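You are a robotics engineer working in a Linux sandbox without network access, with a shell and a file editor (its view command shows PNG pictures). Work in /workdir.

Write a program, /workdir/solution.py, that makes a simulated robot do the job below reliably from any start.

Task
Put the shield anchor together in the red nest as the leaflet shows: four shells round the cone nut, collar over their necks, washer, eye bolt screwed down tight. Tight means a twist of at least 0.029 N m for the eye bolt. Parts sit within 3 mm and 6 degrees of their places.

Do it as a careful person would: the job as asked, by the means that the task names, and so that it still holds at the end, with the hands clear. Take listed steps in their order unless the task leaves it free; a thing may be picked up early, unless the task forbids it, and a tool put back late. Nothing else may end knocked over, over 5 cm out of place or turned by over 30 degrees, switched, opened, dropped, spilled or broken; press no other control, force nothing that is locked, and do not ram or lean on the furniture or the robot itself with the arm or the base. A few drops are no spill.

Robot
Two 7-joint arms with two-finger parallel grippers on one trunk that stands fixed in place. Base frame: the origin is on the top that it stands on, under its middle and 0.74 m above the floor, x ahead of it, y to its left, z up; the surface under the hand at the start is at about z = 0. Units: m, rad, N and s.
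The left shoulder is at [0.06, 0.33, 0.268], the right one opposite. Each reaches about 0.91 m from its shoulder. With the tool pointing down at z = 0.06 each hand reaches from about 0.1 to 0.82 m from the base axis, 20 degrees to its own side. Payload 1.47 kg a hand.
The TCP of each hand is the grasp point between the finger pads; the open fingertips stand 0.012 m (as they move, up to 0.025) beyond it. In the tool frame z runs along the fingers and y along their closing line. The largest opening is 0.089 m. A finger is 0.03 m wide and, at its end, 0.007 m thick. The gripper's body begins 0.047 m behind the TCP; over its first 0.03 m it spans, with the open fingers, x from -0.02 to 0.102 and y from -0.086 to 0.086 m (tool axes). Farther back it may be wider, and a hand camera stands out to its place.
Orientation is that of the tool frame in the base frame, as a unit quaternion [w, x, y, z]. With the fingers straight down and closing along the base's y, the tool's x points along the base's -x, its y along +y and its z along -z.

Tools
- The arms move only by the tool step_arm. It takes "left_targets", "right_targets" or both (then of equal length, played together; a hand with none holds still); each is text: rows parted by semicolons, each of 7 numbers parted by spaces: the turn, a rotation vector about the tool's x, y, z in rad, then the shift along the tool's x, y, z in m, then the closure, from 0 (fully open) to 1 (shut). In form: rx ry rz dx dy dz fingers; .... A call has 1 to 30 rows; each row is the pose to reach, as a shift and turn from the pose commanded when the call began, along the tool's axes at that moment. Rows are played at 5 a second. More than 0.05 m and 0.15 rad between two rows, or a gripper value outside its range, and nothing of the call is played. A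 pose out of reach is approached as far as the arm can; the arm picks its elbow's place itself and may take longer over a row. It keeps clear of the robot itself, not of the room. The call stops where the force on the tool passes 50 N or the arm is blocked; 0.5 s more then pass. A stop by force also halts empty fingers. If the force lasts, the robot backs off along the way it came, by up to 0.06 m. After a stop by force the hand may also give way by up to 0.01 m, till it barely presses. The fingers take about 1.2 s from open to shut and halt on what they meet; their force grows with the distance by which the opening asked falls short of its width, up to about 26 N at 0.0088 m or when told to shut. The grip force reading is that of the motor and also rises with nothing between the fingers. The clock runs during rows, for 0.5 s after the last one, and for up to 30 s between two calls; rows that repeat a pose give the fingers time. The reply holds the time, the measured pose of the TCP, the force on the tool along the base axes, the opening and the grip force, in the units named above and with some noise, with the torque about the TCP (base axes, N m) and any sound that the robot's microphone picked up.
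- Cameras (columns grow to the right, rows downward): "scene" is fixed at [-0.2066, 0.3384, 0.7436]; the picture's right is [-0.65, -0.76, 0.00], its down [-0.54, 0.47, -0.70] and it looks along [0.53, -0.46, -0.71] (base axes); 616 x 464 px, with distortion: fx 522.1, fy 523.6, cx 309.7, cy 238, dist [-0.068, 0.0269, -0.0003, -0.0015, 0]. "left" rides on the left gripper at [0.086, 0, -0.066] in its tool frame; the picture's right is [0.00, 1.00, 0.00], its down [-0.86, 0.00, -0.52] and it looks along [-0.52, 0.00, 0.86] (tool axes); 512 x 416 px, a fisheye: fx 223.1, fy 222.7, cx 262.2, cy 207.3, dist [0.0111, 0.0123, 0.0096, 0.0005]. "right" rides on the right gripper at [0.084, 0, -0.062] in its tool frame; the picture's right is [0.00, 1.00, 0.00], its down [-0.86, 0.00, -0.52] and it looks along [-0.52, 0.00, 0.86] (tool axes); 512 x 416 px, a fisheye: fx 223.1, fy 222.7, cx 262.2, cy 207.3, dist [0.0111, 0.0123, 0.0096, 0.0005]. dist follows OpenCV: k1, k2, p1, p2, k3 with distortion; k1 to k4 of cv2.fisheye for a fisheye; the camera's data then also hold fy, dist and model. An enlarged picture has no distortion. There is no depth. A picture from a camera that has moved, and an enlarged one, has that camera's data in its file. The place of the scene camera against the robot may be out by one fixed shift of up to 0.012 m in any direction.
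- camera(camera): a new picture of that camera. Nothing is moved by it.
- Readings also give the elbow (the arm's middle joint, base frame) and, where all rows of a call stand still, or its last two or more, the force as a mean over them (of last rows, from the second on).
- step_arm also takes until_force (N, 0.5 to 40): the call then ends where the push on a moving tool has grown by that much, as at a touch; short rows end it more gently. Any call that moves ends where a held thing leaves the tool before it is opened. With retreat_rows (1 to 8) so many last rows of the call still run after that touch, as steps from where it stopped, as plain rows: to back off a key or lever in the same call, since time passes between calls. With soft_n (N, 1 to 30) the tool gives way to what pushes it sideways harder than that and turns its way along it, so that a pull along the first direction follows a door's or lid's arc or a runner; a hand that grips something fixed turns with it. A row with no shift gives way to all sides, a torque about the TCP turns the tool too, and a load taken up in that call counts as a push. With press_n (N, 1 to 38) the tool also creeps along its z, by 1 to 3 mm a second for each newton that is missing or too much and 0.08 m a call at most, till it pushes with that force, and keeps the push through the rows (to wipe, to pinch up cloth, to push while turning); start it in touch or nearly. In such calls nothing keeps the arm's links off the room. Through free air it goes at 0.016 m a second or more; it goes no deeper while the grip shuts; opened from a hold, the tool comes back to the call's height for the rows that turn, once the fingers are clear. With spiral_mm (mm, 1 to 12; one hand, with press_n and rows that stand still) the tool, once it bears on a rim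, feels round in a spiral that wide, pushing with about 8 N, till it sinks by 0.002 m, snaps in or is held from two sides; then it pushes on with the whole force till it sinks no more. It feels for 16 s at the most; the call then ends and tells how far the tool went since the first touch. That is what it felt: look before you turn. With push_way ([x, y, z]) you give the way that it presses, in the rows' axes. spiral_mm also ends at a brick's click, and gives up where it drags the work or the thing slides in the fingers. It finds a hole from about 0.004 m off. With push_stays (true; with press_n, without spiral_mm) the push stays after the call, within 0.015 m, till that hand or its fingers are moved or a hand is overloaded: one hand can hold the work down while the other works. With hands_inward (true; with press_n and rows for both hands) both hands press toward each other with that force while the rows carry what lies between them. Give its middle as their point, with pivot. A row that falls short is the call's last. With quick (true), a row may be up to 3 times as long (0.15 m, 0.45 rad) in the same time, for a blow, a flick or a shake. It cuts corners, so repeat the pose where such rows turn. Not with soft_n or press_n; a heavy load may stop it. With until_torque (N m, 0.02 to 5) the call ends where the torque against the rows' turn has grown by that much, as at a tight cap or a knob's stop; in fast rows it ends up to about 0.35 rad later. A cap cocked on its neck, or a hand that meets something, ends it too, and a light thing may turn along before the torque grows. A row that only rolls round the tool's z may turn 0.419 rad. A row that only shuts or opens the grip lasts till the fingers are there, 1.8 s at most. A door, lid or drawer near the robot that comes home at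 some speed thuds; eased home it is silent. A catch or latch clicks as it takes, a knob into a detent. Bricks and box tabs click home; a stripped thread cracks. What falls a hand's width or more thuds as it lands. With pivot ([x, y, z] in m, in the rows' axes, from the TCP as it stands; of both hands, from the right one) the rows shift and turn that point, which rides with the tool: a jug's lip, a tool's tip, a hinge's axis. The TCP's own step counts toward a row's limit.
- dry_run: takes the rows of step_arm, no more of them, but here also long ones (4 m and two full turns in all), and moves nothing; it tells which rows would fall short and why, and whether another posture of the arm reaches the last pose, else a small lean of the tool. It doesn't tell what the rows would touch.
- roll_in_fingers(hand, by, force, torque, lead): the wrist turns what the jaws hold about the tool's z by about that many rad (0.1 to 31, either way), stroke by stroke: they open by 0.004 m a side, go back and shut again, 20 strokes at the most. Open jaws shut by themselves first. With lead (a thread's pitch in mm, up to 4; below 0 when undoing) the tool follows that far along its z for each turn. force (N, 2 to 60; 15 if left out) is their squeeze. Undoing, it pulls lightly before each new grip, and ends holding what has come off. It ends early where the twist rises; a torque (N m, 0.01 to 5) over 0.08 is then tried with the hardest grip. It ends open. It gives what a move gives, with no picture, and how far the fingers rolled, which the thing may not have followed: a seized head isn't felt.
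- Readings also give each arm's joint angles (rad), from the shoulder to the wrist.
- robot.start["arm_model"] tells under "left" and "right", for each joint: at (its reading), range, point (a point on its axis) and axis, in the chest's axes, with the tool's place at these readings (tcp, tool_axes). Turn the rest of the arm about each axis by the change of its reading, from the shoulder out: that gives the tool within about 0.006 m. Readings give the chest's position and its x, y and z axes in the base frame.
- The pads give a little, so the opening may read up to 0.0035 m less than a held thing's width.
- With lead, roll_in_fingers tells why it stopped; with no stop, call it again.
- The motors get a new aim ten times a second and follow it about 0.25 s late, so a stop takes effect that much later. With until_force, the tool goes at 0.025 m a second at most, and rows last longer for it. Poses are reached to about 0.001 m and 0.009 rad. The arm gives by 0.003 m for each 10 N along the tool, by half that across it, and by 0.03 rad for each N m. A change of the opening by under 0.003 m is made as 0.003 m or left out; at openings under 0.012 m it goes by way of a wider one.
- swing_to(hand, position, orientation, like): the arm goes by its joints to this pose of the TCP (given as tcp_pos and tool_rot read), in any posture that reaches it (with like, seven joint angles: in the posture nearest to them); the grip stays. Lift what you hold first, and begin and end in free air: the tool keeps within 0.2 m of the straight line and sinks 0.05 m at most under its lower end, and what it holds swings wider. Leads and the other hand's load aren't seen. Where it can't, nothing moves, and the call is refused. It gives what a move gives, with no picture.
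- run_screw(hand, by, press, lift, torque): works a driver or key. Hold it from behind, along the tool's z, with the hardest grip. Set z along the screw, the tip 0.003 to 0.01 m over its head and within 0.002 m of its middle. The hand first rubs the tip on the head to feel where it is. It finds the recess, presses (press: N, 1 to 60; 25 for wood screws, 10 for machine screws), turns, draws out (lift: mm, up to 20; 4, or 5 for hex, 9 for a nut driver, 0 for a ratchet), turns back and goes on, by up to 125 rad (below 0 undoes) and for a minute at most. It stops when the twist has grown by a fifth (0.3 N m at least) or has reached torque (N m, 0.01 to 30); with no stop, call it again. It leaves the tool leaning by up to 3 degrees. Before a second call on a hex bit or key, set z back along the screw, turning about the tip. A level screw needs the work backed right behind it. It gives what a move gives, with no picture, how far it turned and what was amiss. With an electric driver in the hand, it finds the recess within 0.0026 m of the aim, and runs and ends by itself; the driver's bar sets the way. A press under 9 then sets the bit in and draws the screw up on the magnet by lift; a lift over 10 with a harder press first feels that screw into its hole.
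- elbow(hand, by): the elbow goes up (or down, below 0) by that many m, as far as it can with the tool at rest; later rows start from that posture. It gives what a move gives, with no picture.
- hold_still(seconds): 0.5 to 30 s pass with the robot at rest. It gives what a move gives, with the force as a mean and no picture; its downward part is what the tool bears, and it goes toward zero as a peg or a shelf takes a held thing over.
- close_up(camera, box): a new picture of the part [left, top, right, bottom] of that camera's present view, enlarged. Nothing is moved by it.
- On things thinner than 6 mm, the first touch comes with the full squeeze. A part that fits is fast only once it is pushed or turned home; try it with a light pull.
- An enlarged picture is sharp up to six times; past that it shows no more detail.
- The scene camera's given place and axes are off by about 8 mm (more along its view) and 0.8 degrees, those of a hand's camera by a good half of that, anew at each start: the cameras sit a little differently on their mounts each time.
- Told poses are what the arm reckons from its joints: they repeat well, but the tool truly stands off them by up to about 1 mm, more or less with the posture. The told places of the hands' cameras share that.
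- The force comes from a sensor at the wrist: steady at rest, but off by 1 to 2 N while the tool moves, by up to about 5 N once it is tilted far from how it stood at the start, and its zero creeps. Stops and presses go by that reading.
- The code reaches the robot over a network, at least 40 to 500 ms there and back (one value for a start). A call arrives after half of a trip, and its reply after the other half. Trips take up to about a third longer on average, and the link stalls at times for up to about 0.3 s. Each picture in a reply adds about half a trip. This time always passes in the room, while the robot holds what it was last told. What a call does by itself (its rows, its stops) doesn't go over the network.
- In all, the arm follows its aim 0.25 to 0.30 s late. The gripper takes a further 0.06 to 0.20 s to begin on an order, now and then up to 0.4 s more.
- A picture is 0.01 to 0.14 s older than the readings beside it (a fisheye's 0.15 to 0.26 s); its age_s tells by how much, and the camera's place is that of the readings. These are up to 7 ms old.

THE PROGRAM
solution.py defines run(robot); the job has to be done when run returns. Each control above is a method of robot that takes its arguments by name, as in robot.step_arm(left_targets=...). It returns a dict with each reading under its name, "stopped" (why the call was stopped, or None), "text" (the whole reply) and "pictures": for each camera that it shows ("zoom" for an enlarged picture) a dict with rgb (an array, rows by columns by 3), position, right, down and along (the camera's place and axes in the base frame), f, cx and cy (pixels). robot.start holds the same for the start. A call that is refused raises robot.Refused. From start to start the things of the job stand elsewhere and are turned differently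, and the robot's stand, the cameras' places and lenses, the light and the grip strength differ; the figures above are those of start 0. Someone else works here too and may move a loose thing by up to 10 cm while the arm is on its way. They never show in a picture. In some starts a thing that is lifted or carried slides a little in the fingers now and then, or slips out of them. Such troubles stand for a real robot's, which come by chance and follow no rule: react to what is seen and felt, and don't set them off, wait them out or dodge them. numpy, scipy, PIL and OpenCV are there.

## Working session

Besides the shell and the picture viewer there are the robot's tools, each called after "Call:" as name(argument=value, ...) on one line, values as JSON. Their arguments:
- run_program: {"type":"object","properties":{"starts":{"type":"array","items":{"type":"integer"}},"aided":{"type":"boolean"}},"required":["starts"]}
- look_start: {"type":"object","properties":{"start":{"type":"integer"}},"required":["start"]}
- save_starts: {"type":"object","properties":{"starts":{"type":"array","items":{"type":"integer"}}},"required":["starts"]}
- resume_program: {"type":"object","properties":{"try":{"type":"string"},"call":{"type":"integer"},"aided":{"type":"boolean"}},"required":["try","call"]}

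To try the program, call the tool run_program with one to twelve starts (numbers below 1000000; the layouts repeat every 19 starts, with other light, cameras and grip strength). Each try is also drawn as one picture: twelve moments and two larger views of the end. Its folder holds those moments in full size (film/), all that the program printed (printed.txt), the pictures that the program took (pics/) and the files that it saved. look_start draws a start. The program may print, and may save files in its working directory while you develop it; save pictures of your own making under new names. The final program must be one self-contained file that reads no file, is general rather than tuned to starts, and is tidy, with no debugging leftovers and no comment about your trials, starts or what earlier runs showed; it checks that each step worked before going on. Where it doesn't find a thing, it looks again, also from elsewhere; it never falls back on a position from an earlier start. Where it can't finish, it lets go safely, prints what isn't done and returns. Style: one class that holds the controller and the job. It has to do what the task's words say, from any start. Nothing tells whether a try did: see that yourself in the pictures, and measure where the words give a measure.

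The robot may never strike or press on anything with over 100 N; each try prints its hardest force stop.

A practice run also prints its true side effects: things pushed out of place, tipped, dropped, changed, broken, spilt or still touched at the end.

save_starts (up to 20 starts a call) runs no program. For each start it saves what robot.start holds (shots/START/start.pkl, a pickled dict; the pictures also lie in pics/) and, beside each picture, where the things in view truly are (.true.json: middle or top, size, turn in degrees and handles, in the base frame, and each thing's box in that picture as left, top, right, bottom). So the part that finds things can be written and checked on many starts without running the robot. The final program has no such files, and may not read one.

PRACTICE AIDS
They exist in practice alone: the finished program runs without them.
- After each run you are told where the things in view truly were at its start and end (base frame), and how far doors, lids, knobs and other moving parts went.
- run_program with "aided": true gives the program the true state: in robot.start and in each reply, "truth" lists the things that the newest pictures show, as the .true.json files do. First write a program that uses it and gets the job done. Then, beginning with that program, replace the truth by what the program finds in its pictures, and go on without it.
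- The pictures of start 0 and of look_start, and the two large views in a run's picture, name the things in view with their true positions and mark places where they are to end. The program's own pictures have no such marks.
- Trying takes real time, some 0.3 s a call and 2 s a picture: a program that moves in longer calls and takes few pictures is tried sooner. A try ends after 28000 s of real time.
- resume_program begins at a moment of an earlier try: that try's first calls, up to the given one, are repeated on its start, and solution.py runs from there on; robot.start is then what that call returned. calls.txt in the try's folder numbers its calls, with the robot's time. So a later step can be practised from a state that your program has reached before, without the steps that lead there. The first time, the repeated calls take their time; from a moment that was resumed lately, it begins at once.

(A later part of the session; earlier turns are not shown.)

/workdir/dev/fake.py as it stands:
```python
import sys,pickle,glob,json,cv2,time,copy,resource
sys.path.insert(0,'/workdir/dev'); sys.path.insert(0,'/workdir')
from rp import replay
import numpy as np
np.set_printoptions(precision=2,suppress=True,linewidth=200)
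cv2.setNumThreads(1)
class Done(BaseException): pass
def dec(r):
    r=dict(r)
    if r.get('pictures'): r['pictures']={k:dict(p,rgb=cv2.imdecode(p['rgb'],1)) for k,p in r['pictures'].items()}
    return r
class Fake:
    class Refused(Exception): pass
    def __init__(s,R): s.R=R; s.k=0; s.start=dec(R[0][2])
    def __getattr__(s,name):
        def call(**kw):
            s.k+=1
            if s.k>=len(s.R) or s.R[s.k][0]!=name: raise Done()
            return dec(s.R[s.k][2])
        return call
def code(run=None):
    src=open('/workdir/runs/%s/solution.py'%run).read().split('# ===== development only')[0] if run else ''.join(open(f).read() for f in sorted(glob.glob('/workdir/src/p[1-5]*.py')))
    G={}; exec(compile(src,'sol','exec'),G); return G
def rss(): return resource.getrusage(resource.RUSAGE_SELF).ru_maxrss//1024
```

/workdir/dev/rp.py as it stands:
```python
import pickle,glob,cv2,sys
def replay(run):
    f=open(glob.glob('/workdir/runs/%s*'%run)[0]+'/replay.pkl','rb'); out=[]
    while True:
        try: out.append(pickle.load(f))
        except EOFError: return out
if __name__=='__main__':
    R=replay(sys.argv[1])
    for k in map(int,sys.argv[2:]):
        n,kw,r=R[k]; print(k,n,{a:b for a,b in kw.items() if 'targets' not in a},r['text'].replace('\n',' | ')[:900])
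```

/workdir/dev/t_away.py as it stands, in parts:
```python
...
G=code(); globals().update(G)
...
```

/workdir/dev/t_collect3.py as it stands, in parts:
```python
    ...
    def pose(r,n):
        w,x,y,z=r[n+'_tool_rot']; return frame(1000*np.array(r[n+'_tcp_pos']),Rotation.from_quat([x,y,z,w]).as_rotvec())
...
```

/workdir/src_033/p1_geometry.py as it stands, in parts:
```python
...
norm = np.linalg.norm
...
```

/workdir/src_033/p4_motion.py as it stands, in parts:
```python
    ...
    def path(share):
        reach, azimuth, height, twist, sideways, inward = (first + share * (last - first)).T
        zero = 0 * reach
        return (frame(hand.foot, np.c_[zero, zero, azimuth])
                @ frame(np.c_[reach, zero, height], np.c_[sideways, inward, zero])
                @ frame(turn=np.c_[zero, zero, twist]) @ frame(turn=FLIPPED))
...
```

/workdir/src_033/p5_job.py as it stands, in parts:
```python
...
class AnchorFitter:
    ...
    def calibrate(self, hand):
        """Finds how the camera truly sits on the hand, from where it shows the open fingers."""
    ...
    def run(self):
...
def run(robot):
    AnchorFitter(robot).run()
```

```bash
cd /workdir && ls runs/033_start141 && ls runs/033_start141/pics | wc -l && head -5 runs/033_start141/calls.txt | cut -c1-300 && ls runs/033_start141/pics | tail -5
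```

```text
calls.txt
film
film.png
pics
printed.txt
solution.py
1012
1 0.8 s step_arm
2 1.7 s step_arm
3 6.6 s swing_to
4 11.4 s swing_to
5 16.0 s step_arm
997_zoom.png
998_zoom.json
998_zoom.png
999_zoom.json
999_zoom.png
```

View /workdir/runs/033_start141/film.png

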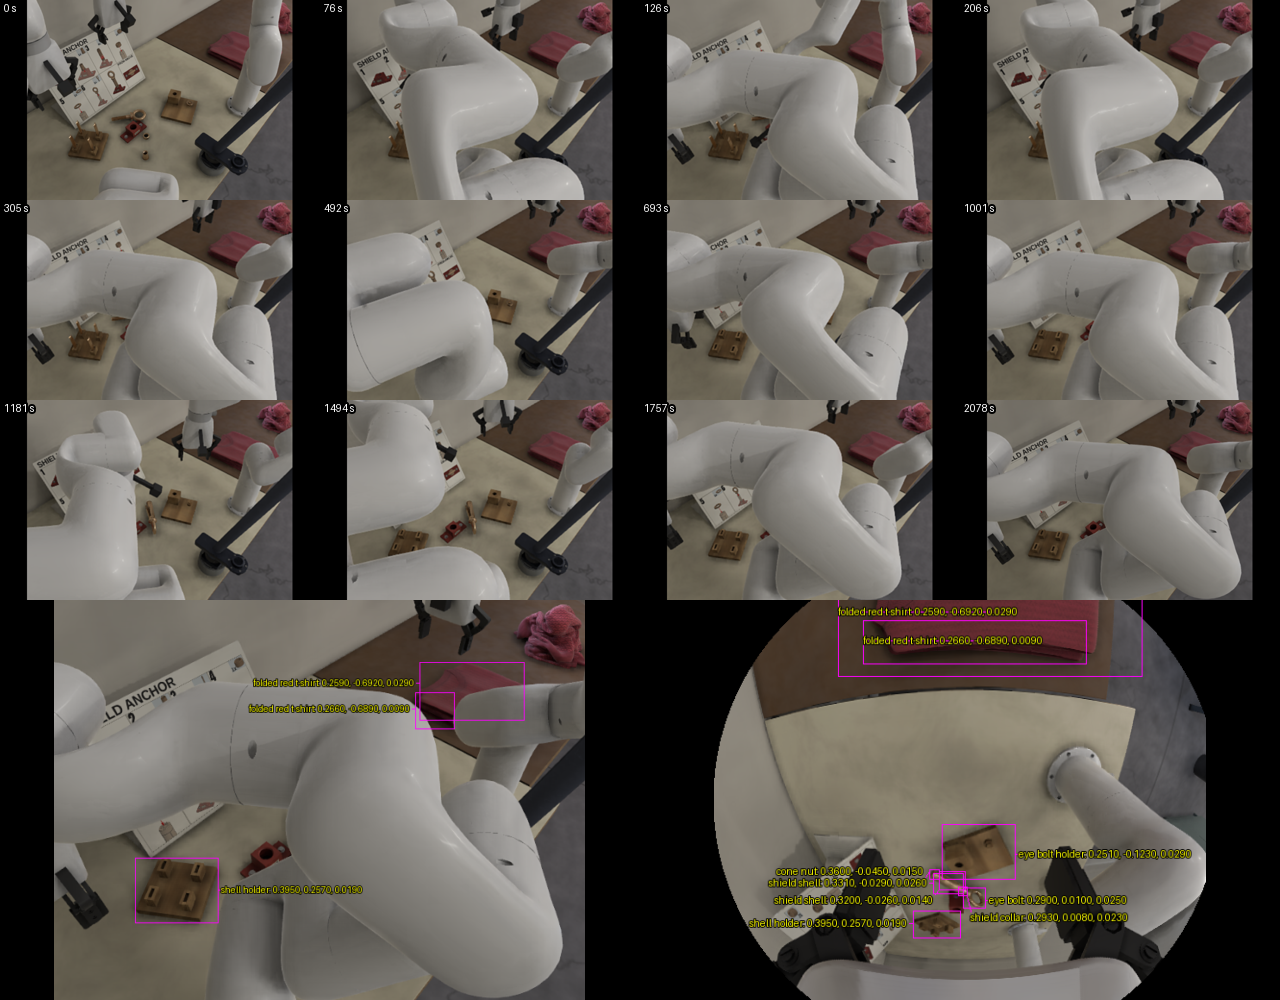

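View /workdir/runs/033_start149/film.png

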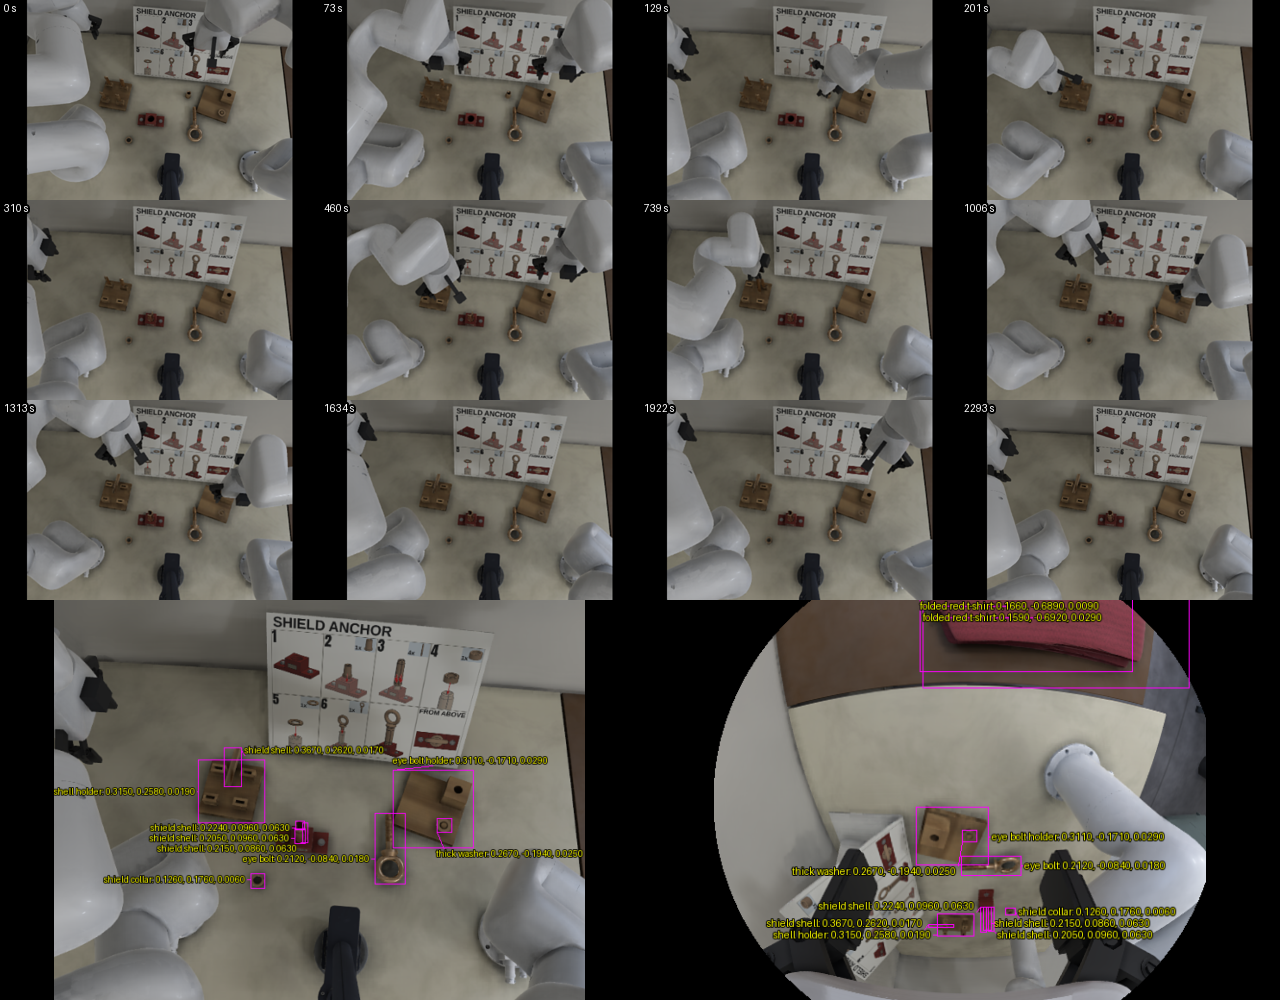

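```bash
cd /workdir && awk '{print $1,$2,$4}' runs/033_start141/calls.txt | awk '$2>690 && $2<1260' | awk '{ if($3!=p){printf "\n%s@%s %s",$1,$2,$3; n=1} else {printf "+"}; p=$3}' | tr '\n' ' '; echo; ls runs/033_start141/pics | grep png | sort -n | awk -F_ '$1>440 && $1<680' | tr '\n' ' '; cat st.py mont.py
```

```text
 403@693.1 step_arm+ 405@703.3 dry_run 406@708.8 step_arm+ 408@713.6 close_up 409@716.8 dry_run 410@717.9 step_arm+++++ 416@727.4 close_up 417@729.2 step_arm+++++ 423@737.2 dry_run 424@742.0 step_arm+ 426@745.2 dry_run 427@747.7 step_arm 428@747.8 close_up++ 431@751.6 step_arm+++++ 437@759.0 close_up++ 440@764.8 step_arm++ 443@772.6 swing_to 444@774.1 dry_run 445@779.4 step_arm+ 447@781.2 close_up 448@782.1 dry_run 449@783.1 step_arm++++ 454@791.5 close_up 455@792.9 step_arm++++++ 462@801.5 dry_run 463@804.9 step_arm 464@805.0 dry_run 465@808.5 step_arm 466@808.6 close_up++ 469@813.3 step_arm+++++ 475@820.2 close_up++ 478@828.5 step_arm+ 480@832.2 dry_run 481@836.7 step_arm 482@836.8 close_up+ 484@840.8 step_arm++++++++++++++ 499@862.1 close_up+ 501@869.8 step_arm+ 503@873.2 swing_to 504@874.1 dry_run 505@879.8 step_arm+ 507@883.0 close_up 508@884.2 dry_run 509@885.2 step_arm+++++ 515@894.8 close_up 516@896.4 step_arm++++++ 523@905.3 dry_run 524@909.0 step_arm 525@909.2 dry_run 526@914.0 step_arm 527@914.1 close_up++ 530@915.4 dry_run 531@916.4 step_arm++++ 536@922.2 close_up++ 539@924.3 step_arm++++++++ 548@943.3 swing_to 549@943.5 dry_run 550@946.3 step_arm 551@946.4 dry_run 552@948.9 step_arm 553@949.0 close_up+++ 557@955.0 step_arm+++++ 563@968.9 close_up+++ 567@975.2 step_arm 568@975.5 dry_run 569@980.2 step_arm+++++++ 577@1003.2 dry_run 578@1008.7 step_arm+ 580@1010.1 close_up 581@1012.6 step_arm++ 584@1019.8 dry_run 585@1024.4 step_arm 586@1024.5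 close_up+ 588@1030.2 step_arm++++++++++++++ 603@1051.1 close_up+ 605@1061.0 step_arm+ 607@1063.3 dry_run 608@1065.8 step_arm 609@1065.9 dry_run 610@1069.4 step_arm 611@1069.5 close_up++ 614@1076.5 step_arm+++++ 620@1096.8 camera+ 622@1097.2 close_up++++ 627@1102.8 step_arm+++ 631@1115.0 camera+ 633@1115.4 close_up++++ 638@1120.2 step_arm+ 640@1124.2 camera+ 642@1124.6 close_up+++++++++++ 654@1175.0 step_arm+++ 658@1182.4 camera+ 660@1182.8 close_up++++ 665@1188.6 step_arm+++ 669@1201.0 camera+ 671@1201.4 close_up+++ 675@1206.1 step_arm+ 677@1210.2 camera+ 679@1210.6 close_up++++++++ 688@1240.4 step_arm+++ 692@1247.7 camera+ 694@1248.1 close_up+++ 698@1253.5 step_arm+
441_zoom.png 442_zoom.png 443_zoom.png 450_zoom.png 458_zoom.png 471_zoom.png 472_zoom.png 473_zoom.png 480_zoom.png 481_zoom.png 482_zoom.png 491_zoom.png 498_zoom.png 510_zoom.png 511_zoom.png 512_zoom.png 520_zoom.png 521_zoom.png 522_zoom.png 527_zoom.png 528_zoom.png 545_zoom.png 546_zoom.png 553_zoom.png 561_zoom.png 574_zoom.png 575_zoom.png 576_zoom.png 583_zoom.png 584_zoom.png 585_zoom.png 601_zoom.png 602_zoom.png 603_zoom.png 604_zoom.png 611_zoom.png 612_zoom.png 613_zoom.png 614_zoom.png 629_zoom.png 635_zoom.png 636_zoom.png 652_zoom.png 653_zoom.png 661_zoom.png 662_zoom.png 663_zoom.png 670_left.png 671_right.png 672_zoom.png 673_zoom.png 674_zoom.png 675_zoom.png 676_zoom.png import sys,cv2,glob,numpy as np
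# st.py run idx... : stack debug pictures into v/a.png
d=glob.glob('/workdir/runs/%s*'%sys.argv[1])[0]; tiles=[]
for k in sys.argv[2:]:
    im=cv2.imread(glob.glob('%s/dbg/%03d_*'%(d,int(k)))[0])
    tiles+=[im[r:r+512,c:c+512] for r in range(0,im.shape[0],512) for c in range(0,im.shape[1],512) if im[r:r+512,c:c+512].max()>30]
sys.path.insert(0,'/workdir'); from mont import montage
montage(tiles,'/workdir/v/a.png',min(len(tiles),4 if len(tiles)>6 or len(tiles)==4 else 3),(480,480))
import sys, cv2, numpy as np
def montage(files, out, cols=3, size=(616,462), label=True):
    g=[]
    for f in files:
        im=cv2.imread(f) if isinstance(f,str) else f
        s=min(size[0]/im.shape[1], size[1]/im.shape[0])
        im=cv2.resize(im,(int(im.shape[1]*s),int(im.shape[0]*s)),interpolation=cv2.INTER_AREA if s<1 else cv2.INTER_CUBIC)
        c=np.zeros((size[1],size[0],3),np.uint8); c[:im.shape[0],:im.shape[1]]=im
        if label and isinstance(f,str): cv2.putText(c,f.split('/')[-1][:-4],(3,14),0,0.5,(0,255,255),1)
        g.append(c)
    while len(g)%cols: g.append(np.zeros_like(g[0]))
    cv2.imwrite(out,np.vstack([np.hstack(g[i:i+cols]) for i in range(0,len(g),cols)]))
if __name__=='__main__':
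    out=sys.argv[1]; cols=int(sys.argv[2]); w=int(sys.argv[3])
    montage(sys.argv[4:],out,cols,(w,int(w*0.8)))
```

```bash
cd /workdir && P=runs/033_start141/pics; python mont.py v/a.png 4 480 $P/{545,546}_zoom.png $P/{601,602,603,604,611,612,613,614,629,635}_zoom.png; sed -n 549,578p runs/033_start141/calls.txt | tr '\n' ';'; ls runs/033_start141/film
```

```text
549 943.5 s dry_run;550 946.3 s step_arm;551 946.4 s dry_run;552 948.9 s step_arm;553 949.0 s close_up;554 949.2 s close_up;555 949.4 s close_up;556 949.6 s close_up;557 955.0 s step_arm;558 956.0 s step_arm;559 957.0 s step_arm;560 961.7 s step_arm;561 965.7 s step_arm;562 968.8 s step_arm;563 968.9 s close_up;564 969.1 s close_up;565 969.3 s close_up;566 969.5 s close_up;567 975.2 s step_arm;568 975.5 s dry_run;569 980.2 s step_arm;570 981.6 s step_arm;571 986.3 s step_arm;572 988.0 s step_arm;573 990.0 s step_arm;574 991.7 s step_arm;575 997.4 s step_arm;576 1001.0 s step_arm;577 1003.2 s dry_run;578 1008.7 s step_arm;00_0s.png
01_76s.png
02_126s.png
03_206s.png
04_305s.png
05_492s.png
06_693s.png
07_1001s.png
08_1181s.png
09_1494s.png
10_1757s.png
11_2078s.png
```

View /workdir/v/a.png

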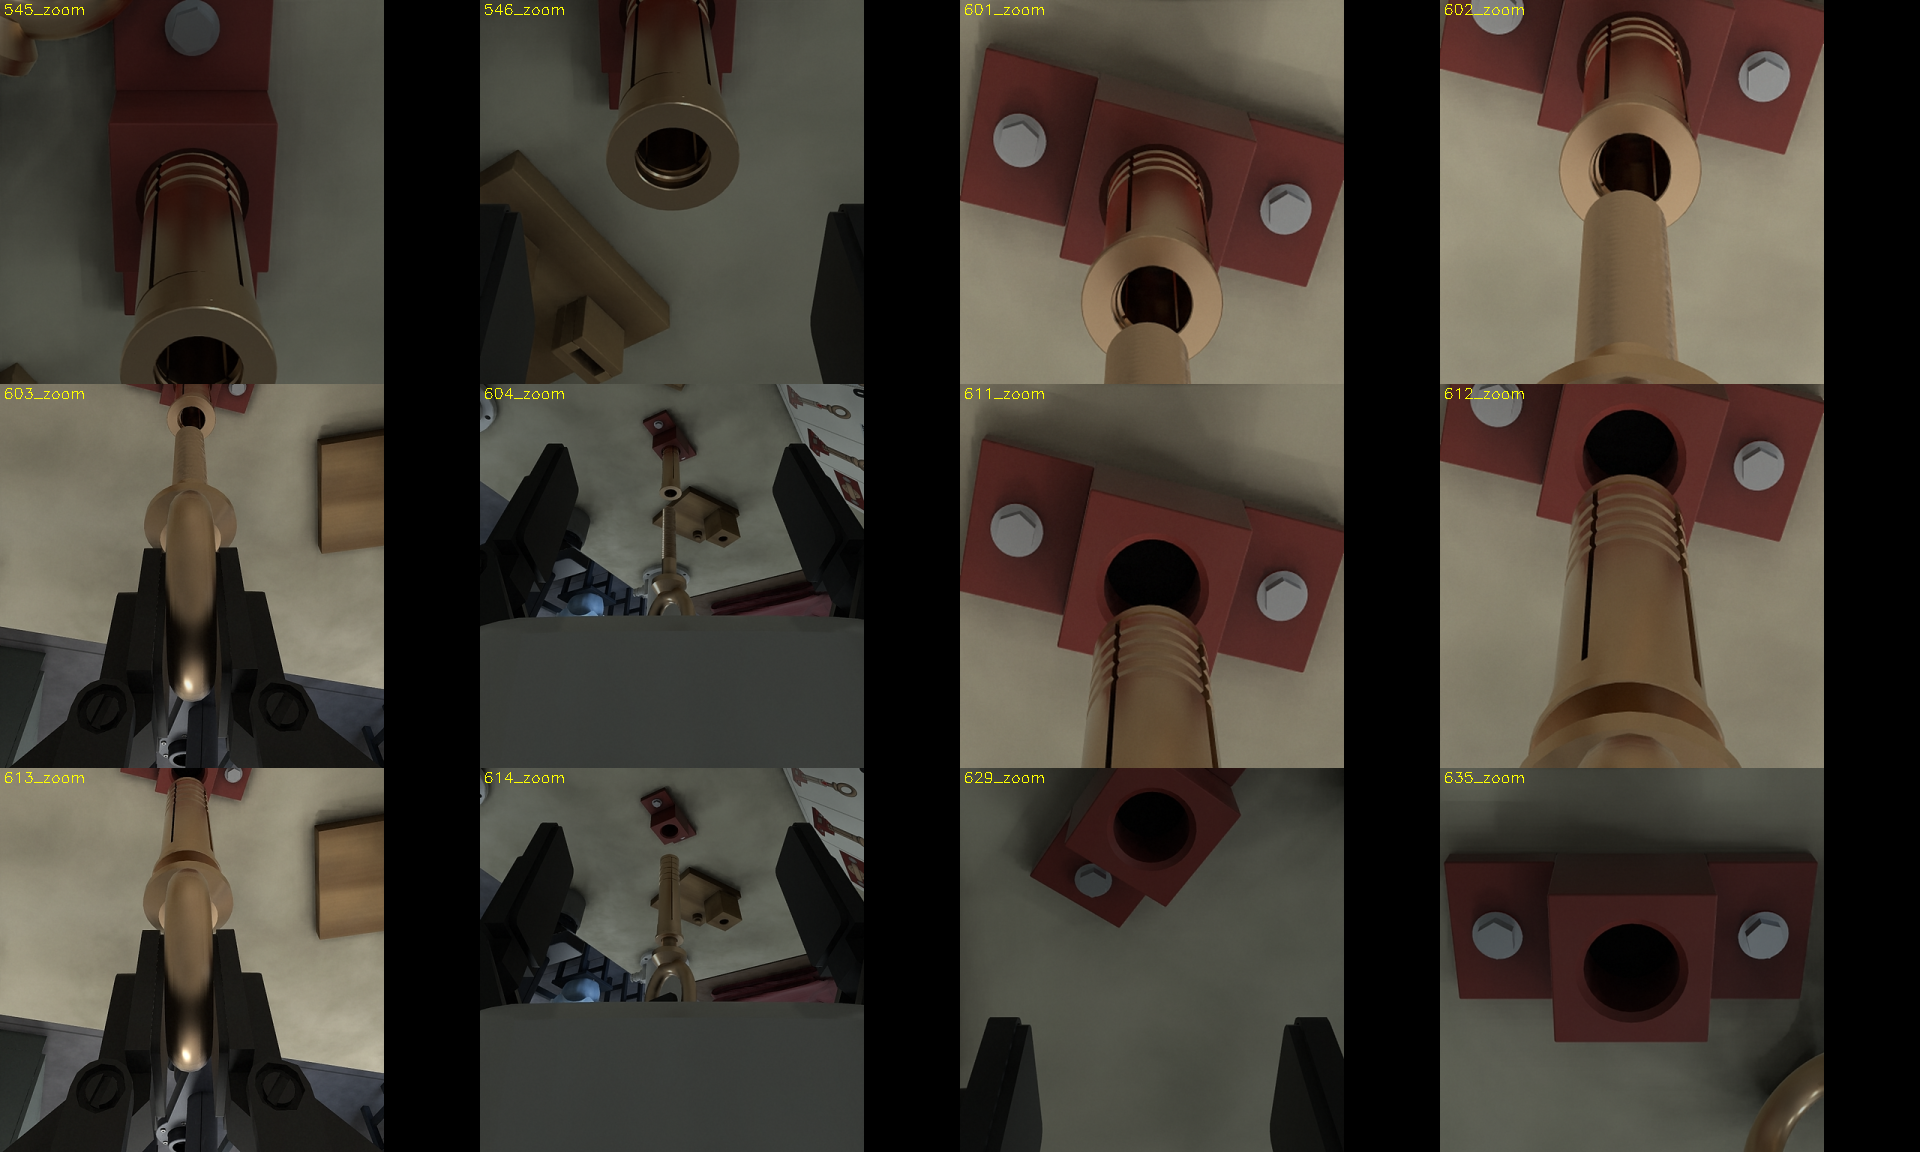

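```bash
cd /workdir && grep -h "release .* tilt.*" runs/032_*/log.txt runs/029_*/log.txt | grep -E " 12[4-9]\.[0-9]\]| 13[0-9]\.[0-9]\]" | sed 's/.* \([0-9.]*\)\] tilt.*/\1/' | sort -n | tr '\n' ' '; echo; ls cases dev data | head -80; awk '{print $1,$2,$4}' runs/033_start149/calls.txt | awk '$2>270 && $2<1010' | awk '{ if($3!=p){printf "\n%s@%s %s",$1,$2,$3; n=1} else {printf "+"}; p=$3}' | tr '\n' ' '; ls runs/033_start149/pics | grep png | sort -n | awk -F_ '$1>190 && $1<560' | sed 's/.png//' | tr '\n' ' '; cat runs/033_start149/pics/$(ls runs/033_start149/pics | grep zoom.json | head -1)
```

```text
126.9 127.1 127.2 127.3 127.3 127.3 127.4 127.4 127.4 127.5 127.5 127.6 127.8 127.9 127.9 128.1 128.4 128.8 129.2 
cases:
025_start13.pkl
025_start3.pkl
025_start4.pkl
025_start9.pkl
a026_start0.pkl
a026_start13.pkl
a026_start14.pkl
a026_start16.pkl
a026_start2.pkl
a026_start3.pkl
a026_start5.pkl
a026_start7.pkl
a026_start9.pkl
held.pkl

data:
cal_fing.pkl
cal_nest.pkl
lay0.pkl
lay1.pkl
lay10.pkl
lay11.pkl
lay12.pkl
lay13.pkl
lay14.pkl
lay15.pkl
lay16.pkl
lay17.pkl
lay18.pkl
lay2.pkl
lay3.pkl
lay4.pkl
lay5.pkl
lay6.pkl
lay7.pkl
lay8.pkl
lay9.pkl
s0.pkl
s1.pkl
s10.pkl
s11.pkl
s12.pkl
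s13.pkl
s14.pkl
s15.pkl
s16.pkl
s17.pkl
s18.pkl
s2.pkl
s3.pkl
s4.pkl
s5.pkl
s6.pkl
s7.pkl
s8.pkl
s9.pkl

dev:
__pycache__
base.py
cal_fing.py
cal_nest.py
cases.py
chroma.py
collect.py
common.py
fake.py
fit.py
hooks.py
hooks_drop.py
hooks_exp1.py
hooks_plain.py
hooks_resume.py
jt.py
lib.py
lint.py
m_fing.py
m_finger2.py
m_leaf.py
 139@273.4 step_arm 140@273.7 dry_run 141@277.1 step_arm 142@277.4 close_up++ 145@281.1 step_arm+++++++++ 155@295.8 close_up++ 158@304.3 step_arm++ 161@310.5 dry_run 162@314.1 step_arm 163@314.4 close_up+ 165@316.0 dry_run 166@317.2 step_arm++++ 171@323.9 close_up+ 173@326.2 step_arm++++++ 180@335.4 dry_run 181@337.8 step_arm+++++++ 189@362.3 camera+ 191@363.1 close_up+++ 195@369.3 step_arm+++ 199@382.0 camera+ 201@382.8 close_up++++ 206@388.6 step_arm+ 208@392.8 camera+ 210@393.6 close_up++++++++++++++++ 227@460.4 step_arm+++ 231@468.4 camera+ 233@469.1 close_up+++ 237@475.4 step_arm+++ 241@488.4 camera+ 243@489.1 close_up+++ 247@494.6 step_arm+ 249@498.9 camera+ 251@499.7 close_up+++++++ 259@512.8 step_arm+ 261@517.3 dry_run 262@523.2 step_arm+ 264@525.7 close_up+ 266@527.1 dry_run 267@528.3 step_arm++++ 272@534.8 close_up+ 274@537.1 step_arm++++++++++++ 287@572.8 camera+ 289@573.5 close_up++ 292@579.3 step_arm+++ 296@592.0 camera+ 298@592.8 close_up++++ 303@598.5 step_arm+ 305@602.8 camera+ 307@603.6 close_up++++++++++++++++ 324@664.2 step_arm+++ 328@672.0 camera+ 330@672.9 close_up+++ 334@679.1 step_arm+++ 338@691.9 camera+ 340@692.7 close_up+++ 344@698.2 step_arm+ 346@702.6 camera+ 348@703.4 close_up+++++++ 356@723.0 step_arm 357@724.2 swing_to 358@728.3 step_arm 359@729.5 swing_to 360@730.0 dry_run 361@733.8 step_arm 362@734.1 close_up+ 364@735.6 dry_run 365@737.6 step_arm 366@737.9 close_up+ 368@739.4 dry_run 369@740.6 step_arm+++ 373@745.9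 close_up+ 375@748.3 step_arm+++++ 381@756.3 dry_run 382@761.1 step_arm+ 384@764.6 dry_run 385@768.0 step_arm 386@768.3 close_up++ 389@772.9 step_arm+++++++++ 399@787.2 close_up++ 402@796.1 step_arm++ 405@802.3 dry_run 406@806.1 step_arm 407@806.4 close_up+ 409@810.5 step_arm+++++ 415@831.7 camera+ 417@832.5 close_up++ 420@838.3 step_arm+++ 424@851.0 camera+ 426@851.7 close_up++++ 431@857.5 step_arm+ 433@861.8 camera+ 435@862.6 close_up+++++++++++++++++ 453@925.8 step_arm+++ 457@933.7 camera+ 459@934.5 close_up+++ 463@941.0 step_arm+++ 467@953.7 camera+ 469@954.5 close_up+++ 473@959.9 step_arm+ 475@964.2 camera+ 477@965.0 close_up++++++++ 486@1005.9 step_arm+193_zoom 194_zoom 201_zoom 202_zoom 221_left 222_right 223_zoom 224_zoom 225_zoom 226_zoom 232_left 233_right 234_zoom 235_zoom 236_zoom 237_zoom 238_zoom 242_left 243_right 244_zoom 245_zoom 246_zoom 247_zoom 248_zoom 249_zoom 250_zoom 251_zoom 252_zoom 253_zoom 254_zoom 256_zoom 257_zoom 258_zoom 259_zoom 260_zoom 261_zoom 267_left 268_right 269_zoom 270_zoom 271_zoom 272_zoom 278_left 279_right 280_zoom 281_zoom 282_zoom 283_zoom 286_left 287_right 288_zoom 289_zoom 290_zoom 291_zoom 292_zoom 293_zoom 294_zoom 295_zoom 302_zoom 303_zoom 310_zoom 311_zoom 326_left 327_right 328_zoom 329_zoom 331_zoom 336_left 337_right 338_zoom 339_zoom 340_zoom 341_zoom 342_zoom 345_left 346_right 347_zoom 348_zoom 349_zoom 351_zoom 352_zoom 353_zoom 354_zoom 355_zoom 356_zoom 357_zoom 358_zoom 359_zoom 360_zoom 361_zoom 362_zoom 363_zoom 364_zoom 370_left 371_right 372_zoom 373_zoom 374_zoom 375_zoom 380_left 381_right 382_zoom 383_zoom 384_zoom 385_zoom 389_left 390_right 391_zoom 392_zoom 393_zoom 394_zoom 395_zoom 396_zoom 397_zoom 398_zoom 405_zoom 406_zoom 409_zoom 410_zoom 417_zoom 418_zoom 430_zoom 431_zoom 432_zoom 444_zoom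 445_zoom 446_zoom 452_zoom 453_zoom 461_left 462_right 463_zoom 464_zoom 465_zoom 470_left 471_right 472_zoom 473_zoom 474_zoom 475_zoom 476_zoom 479_left 480_right 481_zoom 482_zoom 483_zoom 484_zoom 485_zoom 486_zoom 487_zoom 489_zoom 490_zoom 491_zoom 492_zoom 493_zoom 494_zoom 495_zoom 496_zoom 497_zoom 498_zoom 499_zoom 505_left 506_right 507_zoom 508_zoom 509_zoom 510_zoom 515_left 516_right 517_zoom 518_zoom 519_zoom 520_zoom 523_left 524_right 525_zoom 526_zoom 527_zoom 528_zoom 529_zoom 530_zoom 531_zoom 532_zoom 533_zoom 539_left 540_right 541_zoom 542_zoom 543_zoom 544_zoom 549_left 550_right 551_zoom 552_zoom 553_zoom 554_zoom 555_zoom 556_zoom 559_left {"position": [0.2307, 0.1184, 0.3766], "right": [-0.604, 0.7971, -0.001], "down": [0.6827, 0.5179, 0.5155], "along": [0.4115, 0.3107, -0.8568], "f": 647.9, "cx": 621.5, "cy": -80.7, "age_s": 0.183}
```

Call:
save_starts(starts=[140,149,150])

```text
shots/140: start.pkl, pics/000_scene.true.json, pics/000_right.true.json, pics/000_left.true.json
shots/149: start.pkl, pics/000_scene.true.json, pics/000_right.true.json, pics/000_left.true.json
shots/150: start.pkl, pics/000_scene.true.json, pics/000_right.true.json, pics/000_left.true.json
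```

```bash
cd /workdir && P=runs/033_start149/pics; python mont.py v/a.png 5 400 $P/{224,225,235,236,245,246,247,302,303,310,311,405,406,409,410,452,453,464,473,474}_zoom.png
```

```text
(no output)
```

View /workdir/v/a.png

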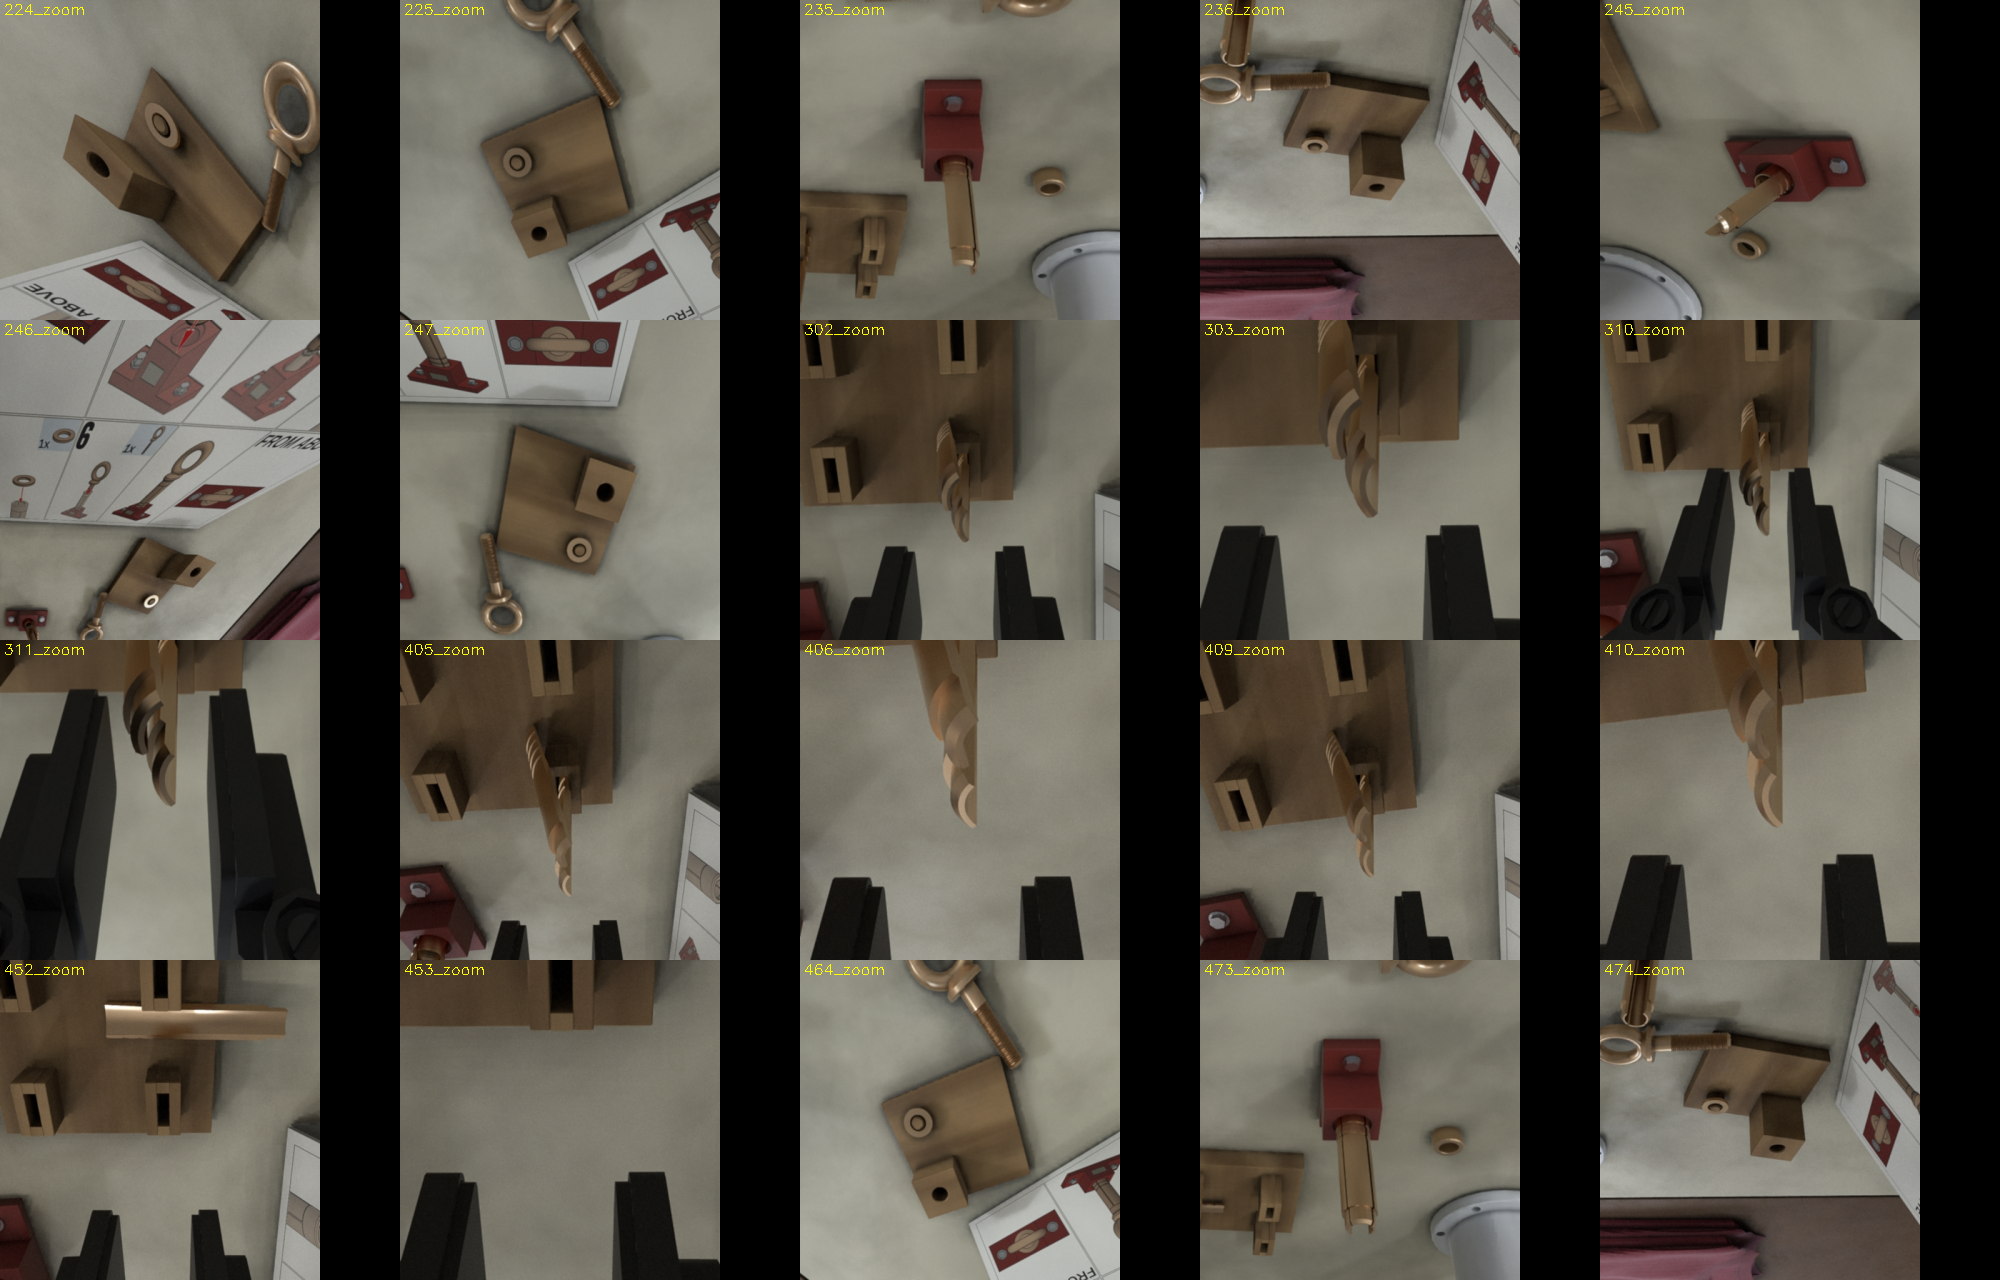

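```bash
cd /workdir && cat > dev/picfake.py <<'E'
# replays a survey from the pictures that a run saved
import sys; sys.path.insert(0,'/workdir/dev')
from fake import *
from mont import montage
def load(run,n):
    f=glob.glob('/workdir/runs/%s/pics/%03d_*.png'%(run,n))[0]; p=json.load(open(f[:-3]+'json')); p={k:(np.array(v) if isinstance(v,list) else v) for k,v in p.items()}
    p['rgb']=cv2.imread(f)[:,:,::-1].copy(); p['n']=n; p['kind']=f[:-4].split('_')[-1]; return p
def numbers(run): return sorted(int(f.split('/')[-1].split('_')[0]) for f in glob.glob('/workdir/runs/%s/pics/*.png'%run))
def fitter(G,run):
    start=pickle.load(open('/workdir/shots/%s/start.pkl'%run.split('start')[1],'rb'))
    class R:
        class Refused(Exception): pass
        queue=[]
        def camera(s,camera): return {'pictures':{camera:s.queue.pop(0)}}
        def close_up(s,camera,box): return {'pictures':{'zoom':s.queue.pop(0)}}
    r=R(); r.start=start; a=G['AnchorFitter'](r); N=[n for n in numbers(run) if n>0]
    for h in a.hands:
        n=next(n for n in N if glob.glob('/workdir/runs/%s/pics/%03d_%s.png'%(run,n,h.name)))
        r.queue=[load(run,n+i) for i in range(3)]; place(G,h,r.queue[0]); a.calibrate(h)
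    return a
def place(G,h,p): h.pose=G['camera_pose'](p)@np.linalg.inv(h.told_mount)
def view(G,a,h,p,drift):
    return G['Record'](image=G['features'](p['rgb']),lens=p,drift=drift,fields={},blind=False,camera=G['camera_pose'](p)@np.linalg.inv(h.told_mount)@h.mount,hands=[G['Record'](shape=e.shape,pose=e.pose) for e in a.hands],n=p['n'])
def survey_views(G,a,run,first,last):
    wide,zoom=[],[]
    for n in numbers(run):
        if first<=n<=last:
            p=load(run,n)
            if p['kind']!='zoom':
                h=a.hands[p['kind']=='right']; place(G,h,p); wide.append(view(G,a,h,p,.7))
            else:
                h=min(a.hands,key=lambda h:np.linalg.norm((h.pose@h.told_mount)[:3,3]-1000*p['position'])); zoom.append(view(G,a,h,p,1.5))
    return wide,zoom
def draw(G,view,things,others=()):
    im=np.ascontiguousarray((255*(view.lens['rgb'][:,:,::-1]/255.)**.75).astype(np.uint8))
    for i,t in enumerate(things):
        e=G['visible_edges'](t,view,[*[o for o in things if o is not t],*others,*view.hands])
        if len(e):
            for u in G['edge_pixels'](view,e,t.pose)[1]: cv2.circle(im,(int(u[0]*16),int(u[1]*16)),14,[(0,255,0),(255,255,0),(255,0,255)][min(i,1+i%2)],-1,cv2.LINE_AA,4)
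    return im
E
P=runs/033_start149/pics; python mont.py v/a.png 6 330 $(for n in 461 462 463 464 465 470 471 472 473 474 475 476 479 480 481 482 483 484 485 486 487 489 490 491 492 493 494 495 496 497 498 499 507 508 509 510; do ls $P/${n}_*.png; done)
```

```text
(no output)
```

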